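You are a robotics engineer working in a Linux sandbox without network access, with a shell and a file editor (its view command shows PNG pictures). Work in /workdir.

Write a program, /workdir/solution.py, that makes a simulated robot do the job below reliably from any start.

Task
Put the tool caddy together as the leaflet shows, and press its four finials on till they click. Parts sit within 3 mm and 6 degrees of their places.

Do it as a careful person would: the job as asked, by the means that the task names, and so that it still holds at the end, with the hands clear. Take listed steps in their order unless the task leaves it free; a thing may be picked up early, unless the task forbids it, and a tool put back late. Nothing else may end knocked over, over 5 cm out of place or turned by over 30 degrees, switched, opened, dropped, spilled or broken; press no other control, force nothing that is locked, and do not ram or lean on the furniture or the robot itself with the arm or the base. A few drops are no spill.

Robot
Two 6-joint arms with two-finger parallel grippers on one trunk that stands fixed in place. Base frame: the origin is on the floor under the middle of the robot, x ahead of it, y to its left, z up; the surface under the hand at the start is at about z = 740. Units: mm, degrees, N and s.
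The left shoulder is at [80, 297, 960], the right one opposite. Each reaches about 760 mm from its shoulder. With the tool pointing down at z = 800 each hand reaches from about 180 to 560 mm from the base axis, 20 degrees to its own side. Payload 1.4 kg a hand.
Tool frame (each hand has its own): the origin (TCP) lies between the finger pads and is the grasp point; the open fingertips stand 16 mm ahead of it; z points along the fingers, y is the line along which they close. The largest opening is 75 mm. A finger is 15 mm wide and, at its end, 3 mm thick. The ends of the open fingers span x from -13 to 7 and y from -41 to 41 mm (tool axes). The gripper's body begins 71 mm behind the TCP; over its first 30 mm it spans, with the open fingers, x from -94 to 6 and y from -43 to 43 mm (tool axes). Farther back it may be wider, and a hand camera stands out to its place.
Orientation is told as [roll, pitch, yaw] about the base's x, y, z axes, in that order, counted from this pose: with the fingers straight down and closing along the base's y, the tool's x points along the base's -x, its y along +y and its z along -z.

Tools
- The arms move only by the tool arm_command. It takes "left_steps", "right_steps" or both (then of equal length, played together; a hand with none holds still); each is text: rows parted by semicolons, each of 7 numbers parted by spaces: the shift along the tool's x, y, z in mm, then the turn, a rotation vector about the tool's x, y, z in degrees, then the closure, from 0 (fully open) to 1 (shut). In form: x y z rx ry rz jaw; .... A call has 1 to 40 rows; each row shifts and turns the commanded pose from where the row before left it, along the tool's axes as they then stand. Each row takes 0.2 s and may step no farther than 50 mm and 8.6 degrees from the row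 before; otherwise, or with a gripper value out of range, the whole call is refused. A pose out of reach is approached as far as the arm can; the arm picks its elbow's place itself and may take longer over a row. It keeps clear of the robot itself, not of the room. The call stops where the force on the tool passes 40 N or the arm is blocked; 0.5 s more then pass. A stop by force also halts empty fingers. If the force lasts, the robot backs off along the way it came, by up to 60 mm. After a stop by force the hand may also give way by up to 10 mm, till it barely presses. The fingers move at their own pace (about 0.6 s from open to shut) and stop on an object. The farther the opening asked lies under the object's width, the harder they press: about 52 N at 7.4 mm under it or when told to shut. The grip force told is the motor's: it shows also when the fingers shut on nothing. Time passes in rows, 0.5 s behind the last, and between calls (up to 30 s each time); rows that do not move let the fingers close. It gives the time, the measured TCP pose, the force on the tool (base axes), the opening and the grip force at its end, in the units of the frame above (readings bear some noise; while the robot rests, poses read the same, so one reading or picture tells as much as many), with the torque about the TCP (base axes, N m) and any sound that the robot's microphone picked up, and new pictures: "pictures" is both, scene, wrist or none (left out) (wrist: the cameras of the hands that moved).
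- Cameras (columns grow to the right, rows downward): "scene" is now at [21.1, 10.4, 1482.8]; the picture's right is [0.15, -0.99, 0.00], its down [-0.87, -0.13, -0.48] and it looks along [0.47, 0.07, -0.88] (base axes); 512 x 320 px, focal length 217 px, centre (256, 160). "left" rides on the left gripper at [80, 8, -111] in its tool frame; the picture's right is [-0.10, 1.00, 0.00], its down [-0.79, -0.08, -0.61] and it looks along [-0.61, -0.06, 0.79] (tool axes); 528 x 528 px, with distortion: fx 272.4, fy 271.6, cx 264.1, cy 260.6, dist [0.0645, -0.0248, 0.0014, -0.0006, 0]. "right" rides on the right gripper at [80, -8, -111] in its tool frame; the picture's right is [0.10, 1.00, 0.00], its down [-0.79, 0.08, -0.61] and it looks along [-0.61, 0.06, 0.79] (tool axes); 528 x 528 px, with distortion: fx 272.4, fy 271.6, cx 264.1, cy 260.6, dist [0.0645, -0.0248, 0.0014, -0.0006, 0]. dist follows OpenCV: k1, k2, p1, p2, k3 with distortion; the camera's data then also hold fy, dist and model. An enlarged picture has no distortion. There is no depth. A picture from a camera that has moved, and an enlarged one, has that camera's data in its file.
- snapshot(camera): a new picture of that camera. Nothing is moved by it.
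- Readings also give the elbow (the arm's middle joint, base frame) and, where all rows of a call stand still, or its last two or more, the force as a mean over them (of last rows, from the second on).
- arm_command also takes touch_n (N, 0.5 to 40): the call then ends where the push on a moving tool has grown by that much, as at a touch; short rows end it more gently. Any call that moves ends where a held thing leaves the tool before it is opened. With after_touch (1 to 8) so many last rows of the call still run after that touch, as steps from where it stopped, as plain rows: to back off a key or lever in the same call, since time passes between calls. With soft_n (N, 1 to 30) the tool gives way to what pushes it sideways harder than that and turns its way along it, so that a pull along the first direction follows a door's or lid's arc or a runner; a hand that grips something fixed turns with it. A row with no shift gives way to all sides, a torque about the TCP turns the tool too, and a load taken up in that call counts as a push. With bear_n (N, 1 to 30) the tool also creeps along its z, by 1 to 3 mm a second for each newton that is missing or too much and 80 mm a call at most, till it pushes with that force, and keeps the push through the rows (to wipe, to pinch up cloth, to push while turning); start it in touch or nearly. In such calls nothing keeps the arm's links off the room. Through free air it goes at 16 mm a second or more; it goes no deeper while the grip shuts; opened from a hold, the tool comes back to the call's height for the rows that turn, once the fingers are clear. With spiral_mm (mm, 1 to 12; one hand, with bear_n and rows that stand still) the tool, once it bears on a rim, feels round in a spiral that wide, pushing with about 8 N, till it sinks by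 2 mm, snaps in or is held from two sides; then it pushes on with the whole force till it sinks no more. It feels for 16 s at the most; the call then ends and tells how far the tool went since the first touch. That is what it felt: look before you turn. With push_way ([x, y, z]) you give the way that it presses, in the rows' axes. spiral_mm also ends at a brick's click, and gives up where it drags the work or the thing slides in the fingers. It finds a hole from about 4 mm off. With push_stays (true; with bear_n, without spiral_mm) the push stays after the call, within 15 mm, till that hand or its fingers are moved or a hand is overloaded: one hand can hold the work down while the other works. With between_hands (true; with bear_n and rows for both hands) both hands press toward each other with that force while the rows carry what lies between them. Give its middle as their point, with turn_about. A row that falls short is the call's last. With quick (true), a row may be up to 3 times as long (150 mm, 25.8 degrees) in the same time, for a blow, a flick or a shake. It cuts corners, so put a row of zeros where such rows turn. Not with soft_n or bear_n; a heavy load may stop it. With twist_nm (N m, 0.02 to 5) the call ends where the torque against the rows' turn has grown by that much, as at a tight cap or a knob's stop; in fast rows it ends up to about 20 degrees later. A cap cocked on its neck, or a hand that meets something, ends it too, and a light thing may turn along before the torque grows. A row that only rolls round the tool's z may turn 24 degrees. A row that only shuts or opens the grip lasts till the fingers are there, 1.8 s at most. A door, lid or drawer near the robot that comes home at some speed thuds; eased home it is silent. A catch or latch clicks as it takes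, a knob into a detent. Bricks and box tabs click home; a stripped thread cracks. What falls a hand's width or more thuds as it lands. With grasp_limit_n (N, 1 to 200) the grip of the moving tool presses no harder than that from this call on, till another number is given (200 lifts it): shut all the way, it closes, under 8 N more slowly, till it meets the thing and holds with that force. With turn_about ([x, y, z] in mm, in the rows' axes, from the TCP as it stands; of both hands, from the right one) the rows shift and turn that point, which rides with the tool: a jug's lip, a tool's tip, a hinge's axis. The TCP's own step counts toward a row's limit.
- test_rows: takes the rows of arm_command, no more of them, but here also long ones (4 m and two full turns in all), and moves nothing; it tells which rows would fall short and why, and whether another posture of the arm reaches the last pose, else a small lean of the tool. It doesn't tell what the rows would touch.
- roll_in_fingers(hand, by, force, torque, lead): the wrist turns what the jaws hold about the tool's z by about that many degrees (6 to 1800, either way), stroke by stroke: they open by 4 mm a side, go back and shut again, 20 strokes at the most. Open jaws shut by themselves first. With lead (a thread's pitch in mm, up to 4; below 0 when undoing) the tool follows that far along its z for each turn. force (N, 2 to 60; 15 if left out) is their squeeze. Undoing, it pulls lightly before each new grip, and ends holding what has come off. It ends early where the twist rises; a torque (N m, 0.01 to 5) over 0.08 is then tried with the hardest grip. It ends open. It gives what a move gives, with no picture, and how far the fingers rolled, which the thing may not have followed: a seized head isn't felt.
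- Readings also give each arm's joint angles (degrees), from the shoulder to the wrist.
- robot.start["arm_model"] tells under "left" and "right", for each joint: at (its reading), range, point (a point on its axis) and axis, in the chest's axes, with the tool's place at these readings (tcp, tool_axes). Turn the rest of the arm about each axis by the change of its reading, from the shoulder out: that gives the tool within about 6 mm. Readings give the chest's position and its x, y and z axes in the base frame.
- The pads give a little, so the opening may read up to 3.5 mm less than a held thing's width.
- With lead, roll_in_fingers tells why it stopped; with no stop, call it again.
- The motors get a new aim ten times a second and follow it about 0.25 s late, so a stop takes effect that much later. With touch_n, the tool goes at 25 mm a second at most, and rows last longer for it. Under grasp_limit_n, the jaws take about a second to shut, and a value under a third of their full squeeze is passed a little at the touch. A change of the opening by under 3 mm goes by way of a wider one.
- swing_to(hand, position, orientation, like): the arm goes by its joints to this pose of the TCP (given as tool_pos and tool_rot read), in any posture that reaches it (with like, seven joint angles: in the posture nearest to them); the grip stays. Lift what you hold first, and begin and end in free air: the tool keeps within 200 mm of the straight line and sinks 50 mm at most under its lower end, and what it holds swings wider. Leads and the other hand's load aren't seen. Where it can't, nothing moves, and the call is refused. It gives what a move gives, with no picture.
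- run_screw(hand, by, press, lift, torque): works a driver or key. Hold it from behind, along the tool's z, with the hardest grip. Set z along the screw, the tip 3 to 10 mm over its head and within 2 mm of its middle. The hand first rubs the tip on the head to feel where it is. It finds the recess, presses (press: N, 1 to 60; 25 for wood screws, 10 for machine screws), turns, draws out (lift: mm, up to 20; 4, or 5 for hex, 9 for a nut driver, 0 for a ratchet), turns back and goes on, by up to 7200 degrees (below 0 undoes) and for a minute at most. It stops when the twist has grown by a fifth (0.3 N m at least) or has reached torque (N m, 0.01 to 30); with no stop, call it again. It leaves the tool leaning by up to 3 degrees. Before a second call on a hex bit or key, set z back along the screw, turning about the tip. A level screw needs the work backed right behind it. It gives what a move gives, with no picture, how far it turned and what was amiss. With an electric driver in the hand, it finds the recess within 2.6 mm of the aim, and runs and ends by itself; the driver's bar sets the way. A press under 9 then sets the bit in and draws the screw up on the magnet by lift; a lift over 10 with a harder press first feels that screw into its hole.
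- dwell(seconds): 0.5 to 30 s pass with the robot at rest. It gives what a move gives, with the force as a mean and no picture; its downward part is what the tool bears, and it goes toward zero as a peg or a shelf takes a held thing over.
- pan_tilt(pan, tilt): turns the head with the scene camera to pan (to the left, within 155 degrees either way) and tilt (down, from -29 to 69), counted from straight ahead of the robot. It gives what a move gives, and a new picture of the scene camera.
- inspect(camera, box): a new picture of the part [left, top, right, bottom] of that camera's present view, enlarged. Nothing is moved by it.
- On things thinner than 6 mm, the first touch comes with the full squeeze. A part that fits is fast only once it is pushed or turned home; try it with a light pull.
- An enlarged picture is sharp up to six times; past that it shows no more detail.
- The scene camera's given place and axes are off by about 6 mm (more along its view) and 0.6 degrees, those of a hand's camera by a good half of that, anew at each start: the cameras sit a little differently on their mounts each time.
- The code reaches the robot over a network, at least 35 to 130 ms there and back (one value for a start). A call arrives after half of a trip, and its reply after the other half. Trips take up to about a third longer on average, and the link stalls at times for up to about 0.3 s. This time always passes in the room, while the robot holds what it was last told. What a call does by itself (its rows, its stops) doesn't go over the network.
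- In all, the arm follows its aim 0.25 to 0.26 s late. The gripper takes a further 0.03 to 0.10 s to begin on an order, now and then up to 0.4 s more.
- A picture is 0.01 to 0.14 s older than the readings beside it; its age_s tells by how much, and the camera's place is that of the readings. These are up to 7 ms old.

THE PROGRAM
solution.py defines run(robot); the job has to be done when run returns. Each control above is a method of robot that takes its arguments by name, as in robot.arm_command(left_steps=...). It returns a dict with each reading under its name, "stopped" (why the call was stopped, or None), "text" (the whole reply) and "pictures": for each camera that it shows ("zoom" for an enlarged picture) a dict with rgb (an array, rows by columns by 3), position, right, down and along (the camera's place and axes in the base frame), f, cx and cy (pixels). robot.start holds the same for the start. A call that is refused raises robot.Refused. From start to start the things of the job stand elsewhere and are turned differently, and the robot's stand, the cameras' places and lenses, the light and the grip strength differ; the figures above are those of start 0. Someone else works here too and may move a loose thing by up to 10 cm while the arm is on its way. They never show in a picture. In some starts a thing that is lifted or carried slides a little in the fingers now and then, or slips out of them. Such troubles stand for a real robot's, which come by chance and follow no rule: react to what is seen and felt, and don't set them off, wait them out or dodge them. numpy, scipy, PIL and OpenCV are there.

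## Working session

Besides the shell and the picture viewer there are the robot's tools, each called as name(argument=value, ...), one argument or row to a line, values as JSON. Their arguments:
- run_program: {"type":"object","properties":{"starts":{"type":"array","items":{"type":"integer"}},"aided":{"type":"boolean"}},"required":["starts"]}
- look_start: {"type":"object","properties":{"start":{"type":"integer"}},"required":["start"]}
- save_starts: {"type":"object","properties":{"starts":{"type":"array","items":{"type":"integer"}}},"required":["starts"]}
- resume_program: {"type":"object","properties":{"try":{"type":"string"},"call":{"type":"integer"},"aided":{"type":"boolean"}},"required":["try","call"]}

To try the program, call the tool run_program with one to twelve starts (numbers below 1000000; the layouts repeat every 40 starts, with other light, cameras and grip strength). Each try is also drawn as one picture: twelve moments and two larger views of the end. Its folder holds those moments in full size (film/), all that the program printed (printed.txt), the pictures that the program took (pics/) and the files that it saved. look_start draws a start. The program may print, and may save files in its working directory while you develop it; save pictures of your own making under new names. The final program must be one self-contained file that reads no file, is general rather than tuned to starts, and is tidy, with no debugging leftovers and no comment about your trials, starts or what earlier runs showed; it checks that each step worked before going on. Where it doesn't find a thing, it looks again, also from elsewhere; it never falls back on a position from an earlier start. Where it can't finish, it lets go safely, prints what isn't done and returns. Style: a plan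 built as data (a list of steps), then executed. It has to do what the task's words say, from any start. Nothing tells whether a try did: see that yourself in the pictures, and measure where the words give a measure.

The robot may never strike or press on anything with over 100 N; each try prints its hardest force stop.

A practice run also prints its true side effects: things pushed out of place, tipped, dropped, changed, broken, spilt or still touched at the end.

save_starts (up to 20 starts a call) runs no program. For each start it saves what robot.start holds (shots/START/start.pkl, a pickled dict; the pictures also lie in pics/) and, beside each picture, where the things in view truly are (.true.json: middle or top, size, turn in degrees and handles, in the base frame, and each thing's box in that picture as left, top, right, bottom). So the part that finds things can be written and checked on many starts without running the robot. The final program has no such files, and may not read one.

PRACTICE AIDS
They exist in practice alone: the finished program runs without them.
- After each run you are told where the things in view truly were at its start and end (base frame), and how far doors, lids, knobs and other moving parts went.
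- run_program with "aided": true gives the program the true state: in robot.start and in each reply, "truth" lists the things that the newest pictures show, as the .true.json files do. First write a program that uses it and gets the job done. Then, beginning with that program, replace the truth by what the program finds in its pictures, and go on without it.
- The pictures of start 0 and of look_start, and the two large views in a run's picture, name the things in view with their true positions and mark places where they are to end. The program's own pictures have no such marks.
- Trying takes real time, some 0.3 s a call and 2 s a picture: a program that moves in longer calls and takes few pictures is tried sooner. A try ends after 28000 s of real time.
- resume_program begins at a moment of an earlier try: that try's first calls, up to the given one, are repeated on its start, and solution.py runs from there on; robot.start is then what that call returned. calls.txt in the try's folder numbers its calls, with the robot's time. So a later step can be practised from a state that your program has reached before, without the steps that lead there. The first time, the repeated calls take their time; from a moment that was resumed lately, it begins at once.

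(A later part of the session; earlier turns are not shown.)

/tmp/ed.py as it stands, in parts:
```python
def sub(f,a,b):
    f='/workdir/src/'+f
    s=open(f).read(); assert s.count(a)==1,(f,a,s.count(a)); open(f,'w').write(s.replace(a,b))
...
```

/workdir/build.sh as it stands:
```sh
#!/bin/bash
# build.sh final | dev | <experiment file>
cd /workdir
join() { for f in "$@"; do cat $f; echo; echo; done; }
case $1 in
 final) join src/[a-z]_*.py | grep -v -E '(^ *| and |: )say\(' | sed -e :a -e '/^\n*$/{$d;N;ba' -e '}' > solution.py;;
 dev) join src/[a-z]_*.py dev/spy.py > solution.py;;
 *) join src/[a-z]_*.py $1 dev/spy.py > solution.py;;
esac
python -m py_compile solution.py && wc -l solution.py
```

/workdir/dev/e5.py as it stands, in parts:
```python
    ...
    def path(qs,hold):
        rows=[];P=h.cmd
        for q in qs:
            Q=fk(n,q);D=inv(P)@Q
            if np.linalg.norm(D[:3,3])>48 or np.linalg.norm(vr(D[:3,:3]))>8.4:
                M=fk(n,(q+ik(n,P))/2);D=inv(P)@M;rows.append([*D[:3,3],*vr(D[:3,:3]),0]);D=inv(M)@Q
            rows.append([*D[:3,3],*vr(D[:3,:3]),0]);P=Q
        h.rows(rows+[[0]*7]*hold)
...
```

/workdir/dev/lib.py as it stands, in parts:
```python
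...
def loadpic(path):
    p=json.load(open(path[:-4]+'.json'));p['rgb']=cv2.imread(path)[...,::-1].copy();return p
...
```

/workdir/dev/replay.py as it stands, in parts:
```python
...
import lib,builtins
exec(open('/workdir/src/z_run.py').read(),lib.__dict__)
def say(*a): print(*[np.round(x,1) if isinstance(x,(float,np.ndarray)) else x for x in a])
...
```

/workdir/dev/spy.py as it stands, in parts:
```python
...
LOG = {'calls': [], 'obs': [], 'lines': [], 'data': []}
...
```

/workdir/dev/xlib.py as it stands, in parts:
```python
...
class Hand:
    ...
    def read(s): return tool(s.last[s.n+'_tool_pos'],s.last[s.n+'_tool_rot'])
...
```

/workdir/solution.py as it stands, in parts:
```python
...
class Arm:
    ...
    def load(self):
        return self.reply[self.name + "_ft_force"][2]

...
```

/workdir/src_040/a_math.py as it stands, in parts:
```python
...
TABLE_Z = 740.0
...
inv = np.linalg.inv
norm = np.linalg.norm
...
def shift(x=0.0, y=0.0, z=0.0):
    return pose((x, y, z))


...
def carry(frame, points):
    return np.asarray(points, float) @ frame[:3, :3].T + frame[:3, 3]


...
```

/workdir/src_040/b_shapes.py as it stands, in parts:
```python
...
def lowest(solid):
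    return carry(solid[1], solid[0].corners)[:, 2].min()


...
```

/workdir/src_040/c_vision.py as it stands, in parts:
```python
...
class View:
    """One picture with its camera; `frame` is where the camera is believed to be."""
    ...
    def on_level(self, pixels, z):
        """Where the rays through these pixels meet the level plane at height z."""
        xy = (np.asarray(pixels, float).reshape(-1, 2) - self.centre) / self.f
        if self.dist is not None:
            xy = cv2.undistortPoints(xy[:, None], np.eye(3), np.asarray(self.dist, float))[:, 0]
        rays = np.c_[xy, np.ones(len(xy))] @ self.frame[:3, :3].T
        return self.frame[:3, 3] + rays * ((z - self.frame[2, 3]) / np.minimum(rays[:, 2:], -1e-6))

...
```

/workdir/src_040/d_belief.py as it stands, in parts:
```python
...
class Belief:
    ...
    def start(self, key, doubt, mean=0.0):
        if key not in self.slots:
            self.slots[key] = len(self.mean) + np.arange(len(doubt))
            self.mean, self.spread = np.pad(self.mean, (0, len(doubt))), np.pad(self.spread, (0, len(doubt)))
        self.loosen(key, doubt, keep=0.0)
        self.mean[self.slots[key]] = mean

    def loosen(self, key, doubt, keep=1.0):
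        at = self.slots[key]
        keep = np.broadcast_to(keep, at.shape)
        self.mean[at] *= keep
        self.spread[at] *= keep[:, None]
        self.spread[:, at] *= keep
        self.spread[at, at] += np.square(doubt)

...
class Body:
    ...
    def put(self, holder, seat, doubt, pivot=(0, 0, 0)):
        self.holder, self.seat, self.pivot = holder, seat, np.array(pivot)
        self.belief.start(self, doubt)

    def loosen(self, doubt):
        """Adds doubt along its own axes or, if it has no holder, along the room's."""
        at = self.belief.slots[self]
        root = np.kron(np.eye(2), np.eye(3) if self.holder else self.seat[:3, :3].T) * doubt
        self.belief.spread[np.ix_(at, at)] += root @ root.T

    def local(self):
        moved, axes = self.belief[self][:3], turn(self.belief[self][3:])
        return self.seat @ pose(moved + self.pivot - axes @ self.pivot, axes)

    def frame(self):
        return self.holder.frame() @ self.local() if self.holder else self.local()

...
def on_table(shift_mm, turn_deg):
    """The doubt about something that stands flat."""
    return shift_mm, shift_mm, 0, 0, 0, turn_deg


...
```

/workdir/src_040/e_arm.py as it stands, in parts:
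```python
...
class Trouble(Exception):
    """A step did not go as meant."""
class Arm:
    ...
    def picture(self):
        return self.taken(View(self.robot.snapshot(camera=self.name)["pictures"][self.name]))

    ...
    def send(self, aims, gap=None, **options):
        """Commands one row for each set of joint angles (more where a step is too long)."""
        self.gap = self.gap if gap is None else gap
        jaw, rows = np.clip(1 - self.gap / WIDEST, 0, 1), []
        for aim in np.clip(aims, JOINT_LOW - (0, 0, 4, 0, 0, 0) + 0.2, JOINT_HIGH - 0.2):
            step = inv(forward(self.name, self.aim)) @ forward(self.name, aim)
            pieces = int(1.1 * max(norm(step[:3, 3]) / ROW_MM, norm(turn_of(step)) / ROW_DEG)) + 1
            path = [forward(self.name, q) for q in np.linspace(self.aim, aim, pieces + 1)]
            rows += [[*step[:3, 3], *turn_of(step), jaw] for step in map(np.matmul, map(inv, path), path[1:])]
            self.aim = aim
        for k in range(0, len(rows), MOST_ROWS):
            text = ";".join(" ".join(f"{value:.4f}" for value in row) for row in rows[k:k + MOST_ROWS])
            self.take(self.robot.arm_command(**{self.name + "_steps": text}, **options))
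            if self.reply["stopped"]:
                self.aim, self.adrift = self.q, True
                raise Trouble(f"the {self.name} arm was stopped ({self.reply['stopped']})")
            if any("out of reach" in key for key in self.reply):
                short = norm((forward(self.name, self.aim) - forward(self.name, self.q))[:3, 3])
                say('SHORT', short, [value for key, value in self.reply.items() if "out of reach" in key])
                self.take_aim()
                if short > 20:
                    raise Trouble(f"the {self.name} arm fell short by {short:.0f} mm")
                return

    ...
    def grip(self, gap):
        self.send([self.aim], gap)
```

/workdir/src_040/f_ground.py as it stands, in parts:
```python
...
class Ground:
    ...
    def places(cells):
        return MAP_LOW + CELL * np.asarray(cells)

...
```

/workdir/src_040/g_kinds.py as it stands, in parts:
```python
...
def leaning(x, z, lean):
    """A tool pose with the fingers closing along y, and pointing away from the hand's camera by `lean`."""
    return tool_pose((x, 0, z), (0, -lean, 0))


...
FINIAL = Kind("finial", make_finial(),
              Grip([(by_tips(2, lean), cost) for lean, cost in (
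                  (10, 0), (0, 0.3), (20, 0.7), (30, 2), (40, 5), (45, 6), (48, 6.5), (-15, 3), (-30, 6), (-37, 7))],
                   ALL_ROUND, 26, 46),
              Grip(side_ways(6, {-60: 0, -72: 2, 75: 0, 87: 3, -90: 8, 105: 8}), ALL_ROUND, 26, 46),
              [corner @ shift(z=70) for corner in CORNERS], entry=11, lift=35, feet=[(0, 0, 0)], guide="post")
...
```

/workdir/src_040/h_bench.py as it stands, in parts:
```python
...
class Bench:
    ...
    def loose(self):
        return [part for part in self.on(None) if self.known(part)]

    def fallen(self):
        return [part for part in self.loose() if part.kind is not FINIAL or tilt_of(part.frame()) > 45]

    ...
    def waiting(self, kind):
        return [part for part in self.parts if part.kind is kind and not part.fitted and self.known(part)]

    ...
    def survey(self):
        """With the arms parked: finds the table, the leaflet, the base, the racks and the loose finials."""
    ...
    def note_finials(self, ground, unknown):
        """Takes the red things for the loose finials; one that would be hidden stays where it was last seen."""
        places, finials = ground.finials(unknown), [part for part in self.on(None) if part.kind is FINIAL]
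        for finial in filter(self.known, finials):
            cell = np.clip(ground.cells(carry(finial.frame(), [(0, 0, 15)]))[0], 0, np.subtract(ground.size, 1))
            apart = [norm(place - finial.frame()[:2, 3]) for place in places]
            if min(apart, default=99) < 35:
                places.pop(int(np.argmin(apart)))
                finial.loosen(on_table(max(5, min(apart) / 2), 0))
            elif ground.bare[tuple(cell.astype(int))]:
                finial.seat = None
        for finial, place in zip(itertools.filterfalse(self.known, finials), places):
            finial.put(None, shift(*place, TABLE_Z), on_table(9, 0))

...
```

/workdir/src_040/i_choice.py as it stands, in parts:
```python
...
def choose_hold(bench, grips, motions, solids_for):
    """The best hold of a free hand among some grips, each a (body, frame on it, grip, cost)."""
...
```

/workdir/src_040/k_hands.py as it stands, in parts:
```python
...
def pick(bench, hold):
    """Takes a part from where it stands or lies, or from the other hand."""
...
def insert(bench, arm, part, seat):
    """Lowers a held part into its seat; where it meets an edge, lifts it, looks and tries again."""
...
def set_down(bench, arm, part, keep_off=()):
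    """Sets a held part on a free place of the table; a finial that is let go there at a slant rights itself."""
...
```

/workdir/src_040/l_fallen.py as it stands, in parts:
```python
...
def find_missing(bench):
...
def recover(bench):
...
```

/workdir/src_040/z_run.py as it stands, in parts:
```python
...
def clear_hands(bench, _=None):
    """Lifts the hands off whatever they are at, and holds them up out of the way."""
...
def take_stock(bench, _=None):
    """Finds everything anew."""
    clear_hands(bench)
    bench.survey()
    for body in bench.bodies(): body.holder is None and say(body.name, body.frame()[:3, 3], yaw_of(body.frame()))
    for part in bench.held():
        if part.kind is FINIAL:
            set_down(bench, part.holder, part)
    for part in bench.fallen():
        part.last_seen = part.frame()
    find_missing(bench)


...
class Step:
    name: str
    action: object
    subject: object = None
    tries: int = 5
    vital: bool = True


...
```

```bash
cd /workdir; cp solution.py solution_040.py; python - <<'E'
import glob,json
for f in sorted(glob.glob('runs/041_start421/pics/*.json'),key=lambda f:int(f.split('/')[-1].split('_')[0]))[-125:]:
    d=json.load(open(f)); print(f.split('/')[-1][:-5],[round(x) for x in d.get('position',[0,0,0])],end='; ')
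E
```

```text
498_zoom [153, -357, 1029]; 501_left [236, 137, 994]; 502_zoom [236, 137, 994]; 503_zoom [153, -357, 1029]; 506_left [236, 137, 965]; 507_zoom [236, 137, 965]; 508_zoom [153, -357, 1029]; 521_left [239, 135, 969]; 522_zoom [153, -357, 1029]; 525_zoom [21, 0, 1482]; 527_left [171, 397, 1030]; 528_zoom [171, 397, 1030]; 530_right [160, -360, 1031]; 531_zoom [160, -360, 1031]; 534_left [493, 265, 1029]; 537_left [496, 265, 990]; 540_left [493, 264, 984]; 547_left [494, 262, 971]; 549_left [235, 36, 1037]; 550_right [158, -360, 1030]; 551_zoom [158, -360, 1030]; 554_left [232, 39, 1002]; 555_zoom [232, 39, 1002]; 556_zoom [158, -360, 1029]; 559_left [232, 38, 970]; 560_zoom [232, 38, 970]; 561_zoom [158, -359, 1029]; 573_left [233, 39, 1020]; 574_zoom [157, -359, 1029]; 577_right [264, -405, 924]; 580_right [277, -403, 884]; 583_right [276, -398, 882]; 591_right [195, -11, 997]; 592_left [209, 398, 1030]; 593_zoom [209, 398, 1030]; 598_right [197, -14, 956]; 599_zoom [197, -14, 956]; 600_zoom [209, 398, 1030]; 603_right [196, -13, 956]; 604_zoom [196, -13, 956]; 605_zoom [209, 398, 1030]; 608_right [194, -14, 952]; 609_zoom [194, -14, 952]; 610_zoom [208, 398, 1029]; 618_right [260, -232, 920]; 622_right [274, -220, 882]; 629_right [171, 17, 999]; 630_left [208, 398, 1029]; 631_zoom [208, 398, 1029]; 634_right [168, 18, 961]; 635_zoom [168, 18, 961]; 636_zoom [208, 398, 1029]; 646_left [271, -17, 956]; 649_left [279, -13, 916]; 656_left [482, 123, 1004]; 657_right [156, -358, 1030]; 658_zoom [156, -358, 1030]; 661_left [481, 126, 970]; 662_zoom [481, 126, 970]; 663_zoom [156, -358, 1029]; 666_left [482, 124, 969]; 667_zoom [482, 124, 969]; 668_zoom [156, -358, 1029]; 671_left [483, 128, 966]; 672_zoom [483, 128, 966]; 673_zoom [155, -358, 1029]; 683_right [321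, -181, 862]; 686_right [363, -174, 823]; 697_zoom [21, 0, 1482]; 698_zoom [21, 0, 1482]; 699_zoom [21, 0, 1482]; 700_zoom [21, 0, 1482]; 701_zoom [21, 0, 1482]; 702_zoom [21, 0, 1482]; 703_zoom [21, 0, 1482]; 706_right [325, -229, 851]; 709_right [344, -191, 810]; 713_right [349, -191, 810]; 720_zoom [21, 0, 1482]; 721_zoom [21, 0, 1482]; 722_zoom [21, 0, 1482]; 723_zoom [21, 0, 1482]; 724_zoom [21, 0, 1482]; 725_zoom [21, 0, 1482]; 726_zoom [21, 0, 1482]; 727_zoom [21, 0, 1482]; 729_left [212, 433, 1027]; 730_zoom [212, 433, 1027]; 732_right [156, -486, 1031]; 733_zoom [156, -486, 1031]; 736_right [551, -238, 932]; 739_right [552, -234, 887]; 748_right [321, -113, 937]; 756_right [320, -114, 944]; 763_zoom [21, 0, 1482]; 764_zoom [21, 0, 1482]; 765_zoom [21, 0, 1482]; 766_zoom [21, 0, 1482]; 767_zoom [21, 0, 1482]; 768_zoom [21, 0, 1482]; 769_zoom [21, 0, 1482]; 770_zoom [21, 0, 1482]; 772_left [212, 359, 1028]; 773_zoom [212, 359, 1028]; 776_right [198, -440, 1028]; 777_zoom [198, -440, 1028]; 780_left [254, -34, 944]; 787_zoom [21, 0, 1482]; 788_zoom [21, 0, 1482]; 789_zoom [21, 0, 1482]; 790_zoom [21, 0, 1482]; 791_zoom [21, 0, 1482]; 792_zoom [21, 0, 1482]; 793_zoom [21, 0, 1482]; 794_zoom [21, 0, 1482]; 796_left [211, 360, 1027]; 797_zoom [211, 360, 1027]; 799_right [197, -440, 1028]; 800_zoom [197, -440, 1027]; 803_left [227, -18, 918]; 807_left [347, 273, 940]; 810_left [346, 276, 901]; 815_left [346, 274, 900]; 820_left [346, 274, 900]; 835_left [421, 280, 916]; 
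```

View /workdir/runs/041_start421/film.png

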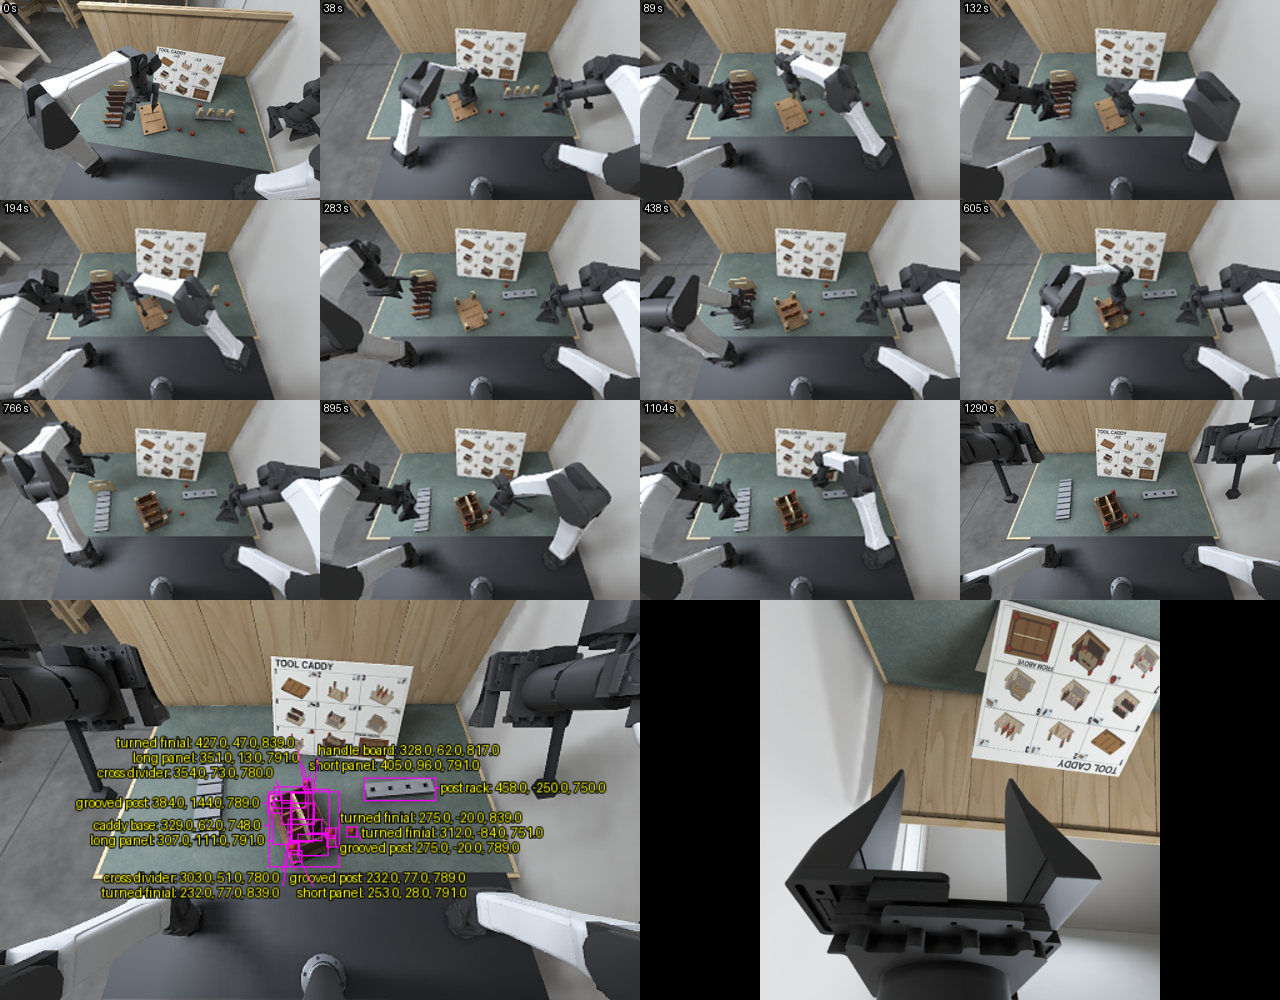

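```bash
cd /workdir && python - <<'E'
import cv2,numpy as np
P='runs/041_start421/pics/'
N=('683_right','686_right','706_right','709_right','713_right','727_zoom','733_zoom','736_right','739_right','748_right','756_right','770_zoom','773_zoom','777_zoom','780_left','803_left')
ims=[cv2.putText(cv2.resize(cv2.imread(P+n+'.png'),(400,400)),n,(5,20),0,.6,(0,255,255),2) for n in N]
cv2.imwrite('pics/m421.png',np.vstack([np.hstack(ims[k:k+4]) for k in (0,4,8,12)]))
E
awk '$1>630' runs/041_start421/calls.txt | tr '\n' ';' | sed 's/arm_command/A/g; s/snapshot/S/g; s/inspect/I/g; s/ s / /g'
```

```text
631 1003.6 A;632 1003.8 S;633 1006.5 A;634 1007.6 A;635 1008.6 A;636 1009.8 A;637 1010.8 A;638 1013.1 A;639 1016.9 A;640 1017.7 swing_to;641 1022.5 A;642 1026.4 A;643 1026.5 I;644 1026.5 I;645 1026.6 I;646 1026.7 I;647 1027.4 I;648 1028.3 I;649 1029.1 I;650 1034.2 A;651 1039.0 A;652 1039.1 S;653 1041.4 A;654 1043.6 A;655 1043.7 S;656 1045.6 A;657 1047.8 A;658 1047.8 S;659 1049.2 A;660 1051.5 A;661 1054.9 A;662 1055.7 swing_to;663 1060.5 A;664 1064.2 A;665 1064.3 I;666 1064.4 I;667 1064.4 I;668 1064.5 I;669 1065.3 I;670 1066.3 I;671 1067.2 I;672 1067.4 I;673 1073.2 A;674 1073.2 S;675 1073.4 I;676 1078.8 A;677 1078.8 S;678 1079.0 I;679 1085.4 A;680 1092.6 A;681 1092.7 S;682 1094.4 A;683 1096.5 A;684 1096.6 S;685 1099.1 A;686 1100.2 A;687 1101.2 A;688 1103.6 A;689 1105.2 A;690 1115.2 A;691 1119.5 A;692 1119.6 S;693 1121.1 A;694 1123.3 A;695 1125.4 A;696 1126.6 A;697 1127.6 A;698 1129.7 A;699 1130.5 swing_to;700 1130.6 S;701 1132.0 A;702 1134.4 A;703 1137.5 A;704 1138.4 swing_to;705 1143.2 A;706 1149.8 A;707 1149.8 I;708 1149.9 I;709 1149.9 I;710 1150.0 I;711 1150.8 I;712 1151.7 I;713 1152.6 I;714 1152.8 I;715 1157.4 A;716 1157.4 S;717 1157.8 I;718 1162.4 A;719 1162.5 S;720 1162.9 I;721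 1171.4 A;722 1176.6 A;723 1176.9 S;724 1178.4 A;725 1180.8 A;726 1183.4 A;727 1184.2 swing_to;728 1189.2 A;729 1194.8 A;730 1194.8 I;731 1194.9 I;732 1195.0 I;733 1195.0 I;734 1195.9 I;735 1197.0 I;736 1197.9 I;737 1198.1 I;738 1202.5 A;739 1202.7 S;740 1203.1 I;741 1207.7 A;742 1207.7 S;743 1208.2 I;744 1216.3 A;745 1222.0 A;746 1222.0 S;747 1231.0 A;748 1234.0 A;749 1234.1 S;750 1235.8 A;751 1238.0 A;752 1238.0 S;753 1240.2 A;754 1241.9 A;755 1243.3 A;756 1245.5 A;757 1245.5 S;758 1247.7 A;759 1249.4 A;760 1250.8 A;761 1253.0 A;762 1253.0 S;763 1255.2 A;764 1256.3 A;765 1257.3 A;766 1258.7 A;767 1260.0 A;768 1261.4 A;769 1262.8 A;770 1264.1 A;771 1265.5 A;772 1266.9 A;773 1268.0 A;774 1269.3 A;775 1271.5 A;776 1272.2 swing_to;777 1272.3 S;778 1273.7 A;779 1276.1 A;780 1279.2 A;781 1280.0 swing_to;782 1285.8 A;783 1290.0 A;
```

View /workdir/pics/m421.png

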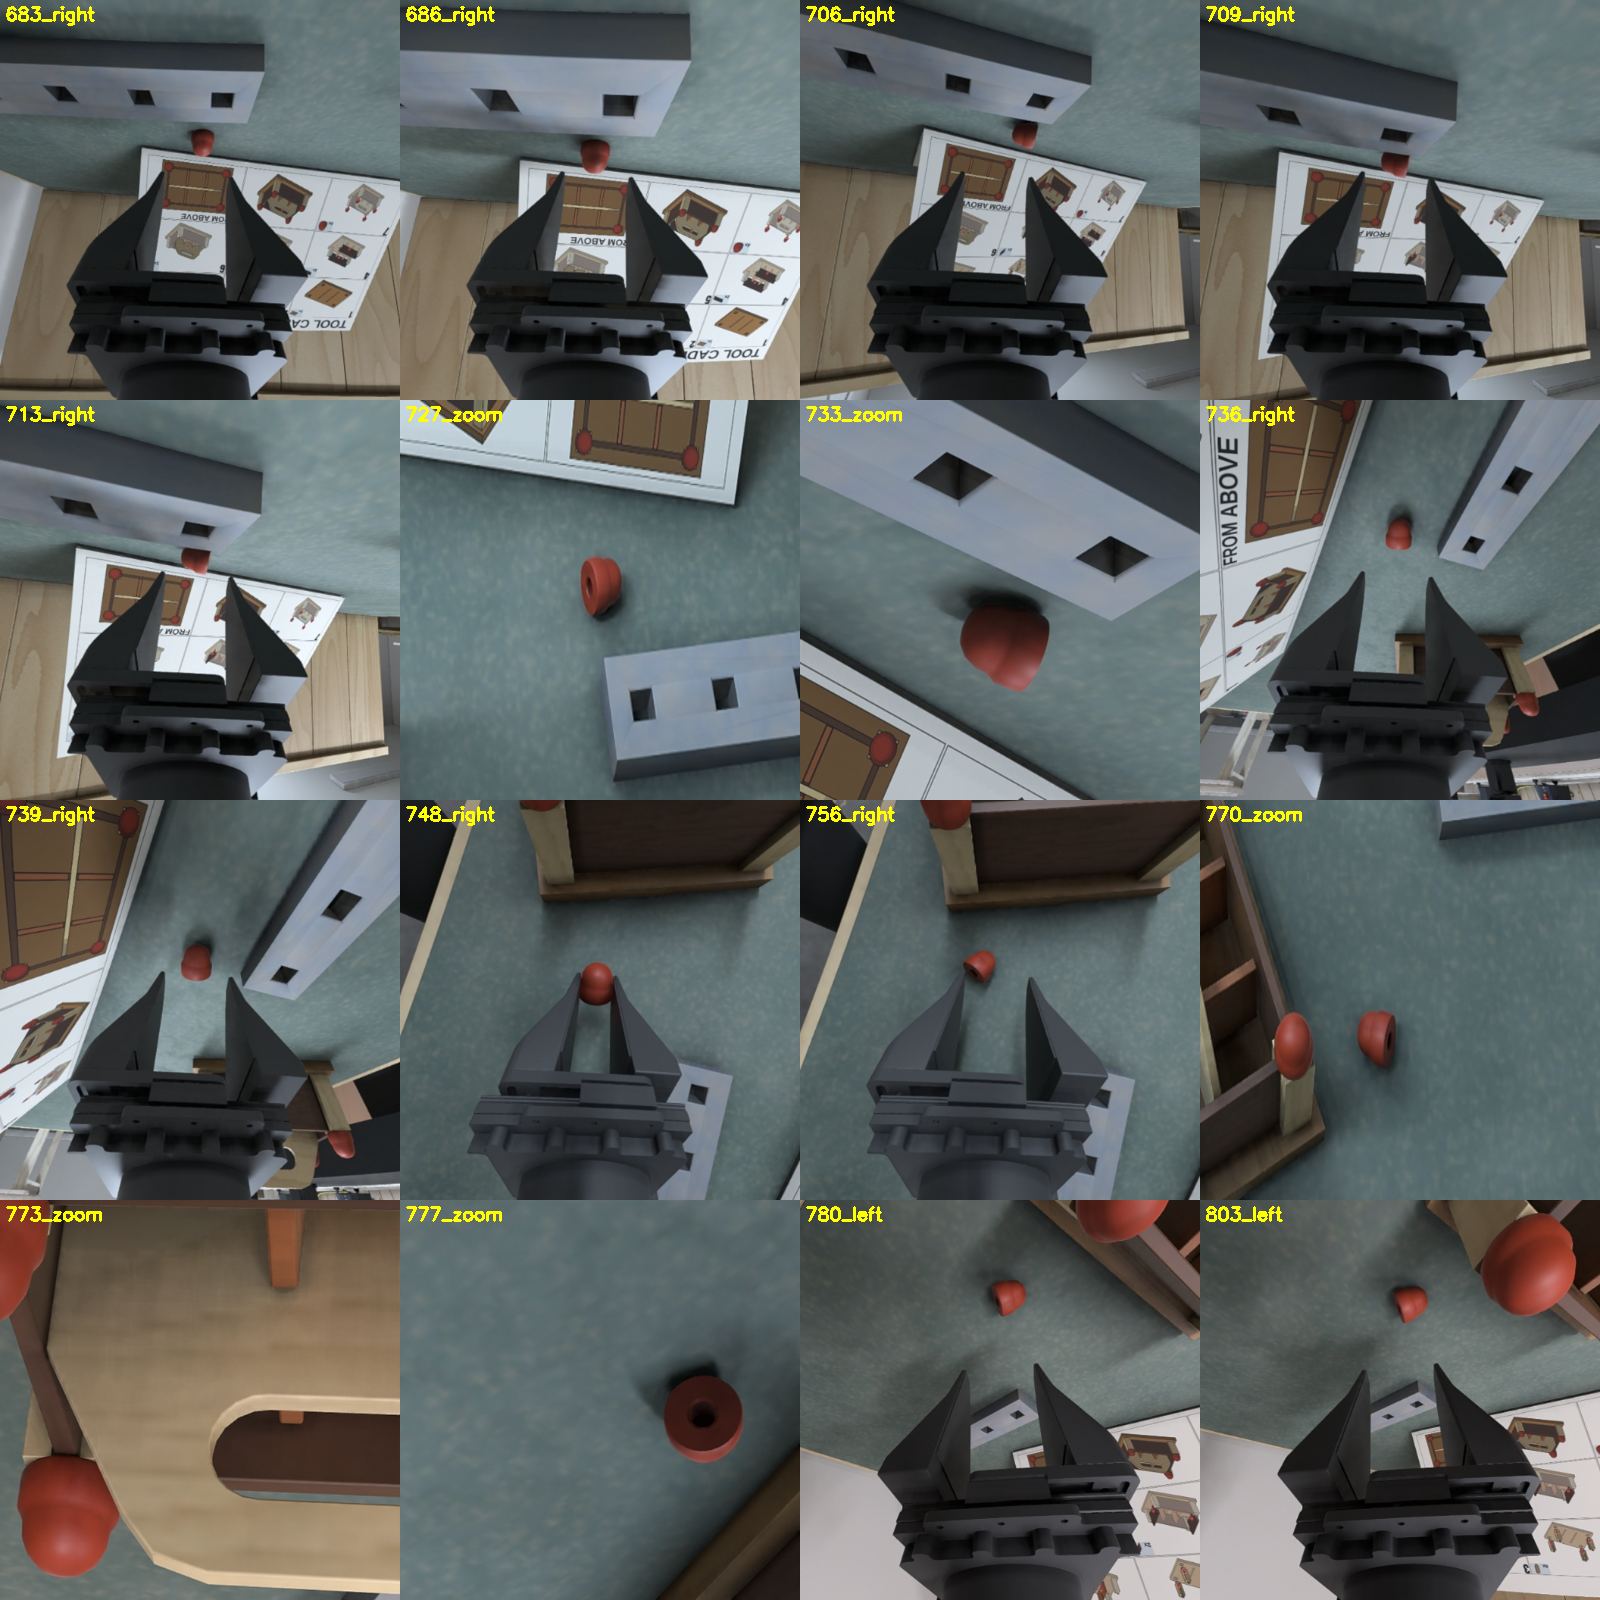

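```bash
cd /workdir && cat dev/fake.py | head -60; cat > /tmp/q11.py <<'E'
import sys; sys.path.insert(0,'/workdir/dev')
from lib import *
class R: pass
r=R(); r.start=pickle.load(open('/workdir/shots/0/start.pkl','rb')); r.Refused=Exception
b=Bench(r)
def tool(f):
    v=View(loadpic(f)); arm=b.arms['right' in f]; return v.frame@inv(arm.camera.seat)
for run,tgt in (('041_start421',(532,-171)),('037_start21',(532,-171))):
    for f in sorted(glob.glob(f'/workdir/runs/{run}/pics/*t.png')):
        if int(f.split('/')[-1].split('_')[0])<540: continue
        t=tool(f)
        if norm(t[:2,3]-tgt)<100: print(run,f.split('/')[-1],t[:3,3],'lean',np.degrees(np.arctan2(-t[2,0],-t[2,2])).round(),'z',t[:3,2],'x',t[:3,0])
for n in ('770_zoom','777_zoom','794_zoom','800_zoom','727_zoom','733_zoom'):
    v=View(loadpic(f'/workdir/runs/041_start421/pics/{n}.png'))
    rgb=v.rgb; m=(rgb[...,0]>1.8*rgb[...,1]+5); k,l,st,c=cv2.connectedComponentsWithStats(m.astype(np.uint8))
    print(n,'centre',v.on_level(v.size[None]/2.,740)[0],[ (v.on_level(c[i][None],752)[0].round(),st[i,4]) for i in range(1,k) if st[i,4]>500])
E
python /tmp/q11.py
```

```text
# a bench built from true layouts, for trying the choices without the robot
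from lib import *
def say(*a): print(*[np.round(x,1) if isinstance(x,(float,np.ndarray)) else x for x in a])
import builtins;builtins.say=say
class R: pass
def things(s):
    th={}
    for c in ['scene','left','right']:
        for t in json.load(open(f'../shots/{s}/pics/000_{c}.true.json'))['things']: th[(t['name'],tuple(t['centre']))]=t
    return list(th.values())
EDGE={0:190,1:190,2:275,3:330,4:230,5:190,6:190,7:190,8:290,9:190}
def fake(s):
    r=R();r.start=pickle.load(open(f'../shots/{s}/start.pkl','rb'));b=Bench(r);tr=things(s);T=lambda n:[t for t in tr if t['name']==n]
    t=T('caddy base')[0];b.base.put(None,truepose(t,756),[0]*6)
    t=max(T('short panel'),key=lambda t:t['centre'][0]);b.panel_rack.put(None,truepose(t,760),[0]*6)
    t=max(T('grooved post'),key=lambda t:t['centre'][1]);b.post_rack.put(None,truepose(t,760)@shift(87),[0]*6)
    for t in T('turned finial'): b.add(FINIAL).put(None,shift(*t['centre'][:2],740),[0]*6)
    near=min(min(carry(x.frame(),x.shape.corners)[:,0]) for x in b.bodies())
    b.table=ConvexHull(rectangle(EDGE.get(s,max(190,near-30)),900,-520,620)).equations
    for a in b.arms: a.q=a.aim=HANDS_UP.copy();a.sides=(-535,635)
    return b
def shake(b,rs):
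    for st in b.stands: st.seat=shift(*rs.normal(size=2)*(25,15))@st.seat@spin(z=rs.normal()*(60 if st is b.base else 6))
def movefin(b,f,off,out):
    h=choose_hold(b,[(f,np.eye(4),FINIAL.grip,0)],(),b.solids)
    if h is None: out.append('fin-STUCK');return False
    f.way=h.way;spot=choose_spot(b,h.arm,f,off);out.append(f"fin{h.score:.0f}>({spot[0,3]:.0f},{spot[1,3]:.0f})");f.seat=shift(*spot[:3,3]);return True
def doslide(b,st,m,out):
    for f in in_the_way(b,swept(b,st,m)): movefin(b,f,swept(b,st,m),out)
    h=hold_for(b,st,m)
    if h is None: out.append('NOHOLD');return
    b.homes.setdefault(st,st.frame());d=(m@st.seat-st.seat)[:2,3];st.seat=m@st.seat
    out.append(f"[{st.name[:3]} {d[0]:.0f},{d[1]:.0f},{yaw_of(m):.0f} {h.arm.name[0]}:{h.body.name[:3]}{h.score:.0f}]")
if __name__=='__main__':
    builtins.say=lambda *a:None;import lib;lib.say=builtins.say
    for s in map(int,sys.argv[1:]):
        b=fake(s%100);out=[];t0=time.time()
        if s>=100: shake(b,np.random.default_rng(s))
        for kind in KINDS:
          out.append('|')
          while b.waiting(kind):
            for st in dict.fromkeys([b.base]+[p.holder for p in b.waiting(kind)]):
                m=choose_slide(b,st,kind) if st in b.stands else None
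                if m is not None: doslide(b,st,m,out)
            h,seat=choose_job(b,kind)
            if kind is FINIAL and (h.score<4 or kind.grip.costs[h.way]>4) and movefin(b,h.body,[],out): h,seat=choose_job(b,kind)
            out.append(f"{h.arm.name[0]}{h.score:.0f}"+(f"/{np.degrees(np.arccos(-kind.grip.ways[h.way][0][2,2])):.0f}" if h.score<10 else ''));h.body.put(b.base,seat,[0]*6);h.body.fitted=True
        for r,home in list(b.homes.items()):
            if r is not b.base: doslide(b,r,home@inv(r.frame()),out)
        print(s,' '.join(out),f'{time.time()-t0:.0f}s',flush=True)
041_start421 683_right.png [ 454.49 -171.15  833.15] lean 42.0 z [ 0.67  0.04 -0.74] x [-0.74  0.03 -0.67]
041_start421 686_right.png [ 497.14 -163.61  796.48] lean 43.0 z [ 0.68  0.04 -0.73] x [-0.73  0.02 -0.68]
041_start421 706_right.png [ 453.87 -183.57  835.97] lean 48.0 z [ 0.71  0.22 -0.67] x [-0.65 -0.16 -0.74]
041_start421 709_right.png [ 472.51 -146.91  794.65] lean 48.0 z [ 0.71  0.21 -0.67] x [-0.65 -0.16 -0.74]
041_start421 713_right.png [ 477.47 -146.23  796.21] lean 48.0 z [ 0.71  0.22 -0.66] x [-0.64 -0.16 -0.75]
041_start421 736_right.png [ 519.73 -142.76  838.35] lean 11.0 z [-0.    0.2  -0.98] x [ 0.3  -0.94 -0.19]
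041_start421 739_right.png [ 518.87 -139.53  793.34] lean 11.0 z [-0.01  0.2  -0.98] x [ 0.3  -0.93 -0.19]
037_start21 670_right.png [ 459.98 -188.54  834.52] lean 43.0 z [ 0.65  0.2  -0.73] x [-0.71 -0.18 -0.68]
037_start21 674_right.png [ 498.47 -178.15  795.55] lean 43.0 z [ 0.66  0.2  -0.73] x [-0.7  -0.18 -0.69]
770_zoom centre [ 328.37 -114.32  740.  ] [(array([300., -30., 752.]), np.int32(1710)), (array([306., -91., 752.]), np.int32(1094))]
777_zoom centre [ 354.33 -104.33  740.  ] [(array([329., -83., 752.]), np.int32(7729))]
794_zoom centre [ 328.37 -114.32  740.  ] [(array([300., -30., 752.]), np.int32(1699)), (array([306., -91., 752.]), np.int32(1088))]
800_zoom centre [ 354.01 -103.33  740.  ] [(array([329., -83., 752.]), np.int32(7746))]
727_zoom centre [ 510.32 -150.06  740.  ] [(array([ 512., -148.,  752.]), np.int32(1616))]
733_zoom centre [ 548.09 -145.87  740.  ] [(array([ 555., -137.,  752.]), np.int32(5666)), (array([ 654., -110.,  752.]), np.int32(866))]
```

```bash
cd /workdir && python - <<'E'
exec(open('/tmp/ed.py').read())
sub('h_bench.py','''                places.pop(int(np.argmin(apart)))
                finial.loosen(on_table(max(5, min(apart) / 2), 0))
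''','''                place = places.pop(int(np.argmin(apart)))
                if finial.last_seen is None:
                    finial.loosen(on_table(max(5, min(apart) / 2), 0))
                else:
                    finial.put(None, shift(*place, TABLE_Z), on_table(9, 0))
''')
sub('z_run.py','''    """Finds everything anew."""
    clear_hands(bench)
    bench.survey()
''','''    """Finds everything anew, with a closer look at what has fallen and at what a hand has missed."""
    clear_hands(bench)
    for part in bench.loose():
        if part in bench.fallen() or any(part is body for _, body, _, _ in bench.snags):
            part.last_seen = part.frame()
    bench.survey()
''')
sub('z_run.py','''    for part in bench.fallen():
        part.last_seen = part.frame()
    find_missing(bench)
''','''    find_missing(bench)
''')
sub('z_run.py','tries: int = 5','tries: int = 8')
E
grep -l "FINIAL" /tmp/x*.py dev/e*.py; for f in $(grep -l "FINIAL" /tmp/x*.py dev/e*.py); do echo "== $f"; cat $f | head -50; done
```

```text
/tmp/x4.py
/tmp/x7.py
== /tmp/x4.py
import pickle, os
MOST_STOCKS, MOST_CALLS = 8, 900
# per start: parts (kind letter, ordinal of the carry) to let fall; r = at the rack, m = midway
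SCRIPTS = globals().get('SCRIPTS') or {240: 'p1 p3r p5m d1', 241: 'p2m d1r d3m l1', 242: 'p4 d2 l1m', 244: 'd1m l1 l3r', 245: 'd2m l1 s1', 246: 'l1 l3 s2',
           249: 'l2 s1 h1', 250: 's1r s3m h1', 252: 'h1m f1', 253: 'h1r f2m', 254: 'f1 f3r', 257: 'f1r f3'}
STATE = dict(counts={}, script=[], rs=np.random.default_rng(1), goal=None)
def dump(bench, tag):
    class P(pickle.Pickler):
        def persistent_id(self, o):
            if isinstance(o, Spy): return 'robot'
            if isinstance(o, Kind): return 'kind:' + o.name
            if isinstance(o, Grip):
                for k in KINDS:
                    if o is k.grip: return 'grip:' + k.name
                    if o is k.makeshift: return 'makeshift:' + k.name
            if isinstance(o, type) and globals().get(o.__name__) is o and o.__name__ != 'Rotation': return 'class:' + o.__name__
    for arm in bench.arms: arm.reply = {k: v for k, v in arm.reply.items() if k != 'pictures'}
    P(open(tag + '.pkl', 'wb')).dump(bench)
_insert = insert
def insert(bench, arm, part, seat):
    key = part.name[0]
    STATE['counts'][key] = STATE['counts'].get(key, 0) + 1
    tag = key + str(STATE['counts'][key])
    hit = [t for t in STATE['script'] if t.rstrip('rm') == tag]
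    if hit:
        tag, rs = hit[0], STATE['rs']
        goal = shift(*rs.normal(size=2) * 12, 12) @ bench.target(part.kind, seat) @ shift(z=part.kind.entry + 45) @ inv(part.local())
        if tag[-1] == 'r':
            goal = shift(*rs.normal(size=2) * 14, 15) @ arm.frame()
        elif tag[-1] == 'm':
            other = bench.other(arm)
            park(bench, other, watching(bench, other, arm.frame(), goal))
            route = choose_route(bench, arm, arm.near(goal), 0)
            k = int(len(route) * rs.uniform(0.45, 0.7))
            arm.follow(route[:k]); goal = arm.frame(route[k])
        else:
            travel(bench, arm, shift(*rs.normal(size=2) * 6, 4) @ goal)
        with contextlib.suppress(Trouble):
            arm.follow(arm.line(arm.frame(), goal, 6), gap=min(part.kind.grip.width + 14, 75), free=False)
        with contextlib.suppress(Trouble):
            arm.grip(0)
        say('DROP', tag, part.frame()[:3, 3], arm.opening)
        print('DROP', tag, len(LOG['calls']))
        STATE['script'].remove(tag)
        dump(bench, tag)
        if not STATE['script']: STATE['goal'] = sum(p.fitted for p in bench.parts) + 1
        raise Trouble('dropped on purpose')
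    _insert(bench, arm, part, seat)
_fit_one = fit_one
def fit_one(bench, kind):
== /tmp/x7.py
def far(bench, _):
    f = max(bench.waiting(FINIAL), key=lambda p: min(norm(p.frame()[:2, 3] - (60, 300 * s)) for s in (1, -1)))
    h = loose_hold(bench, f)
    say('FAR', f.frame()[:3, 3], h and (h.score, h.way, h.arm.name))
    bring_out(bench, f)
    say('NOW', f.frame()[:3, 3])
PLAN = PLAN[:2] + [Step('far', far, tries=2), PLAN[-1]]
MOST_CALLS = 260
```

```bash
cd /workdir && cat > /tmp/x8.py <<'E'
ST = dict(n=0, tipping=False)
WAYS = [1, 3, 1]
_resting = resting
def resting(part):
    if not ST['tipping']: return _resting(part)
    frame = leaning(0, 0, -37) @ part.local()
    return shift(*-carry(frame, part.shape.middle)[:2], 8 - lowest((part.shape, frame))) @ frame
COSTS = FINIAL.grip.costs.copy()
def tip(bench, _):
    while True:
        recover(bench)
        if bench.fallen(): continue
        print('all standing at call', len(LOG['calls']))
        if ST['n'] >= len(WAYS): return
        FINIAL.makeshift.costs = np.where(np.arange(6) == WAYS[ST['n']], 0, 5.0) + [0, 0, 0, 0, 5, 5]
        ST['n'] += 1
        FINIAL.grip.costs = np.where(np.arange(len(COSTS)) == 3, 0, 20.0)
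        hold = choose_hold(bench, [(f, np.eye(4), FINIAL.grip, 0) for f in bench.waiting(FINIAL)], (), bench.solids)
        FINIAL.grip.costs = COSTS
        pick(bench, hold)
        ST['tipping'] = True
        try: set_down(bench, hold.arm, hold.body)
        finally: ST['tipping'] = False; print('tipped', ST['n'])
        hold.body.last_seen = hold.body.frame()
        raise Trouble('tipped unseen')
PLAN = PLAN[:1] + [Step('tip', tip, tries=8), PLAN[-1]]
MOST_STOCKS, MOST_CALLS = 9, 290
E
./build.sh /tmp/x8.py
```

```text
2414 solution.py
```

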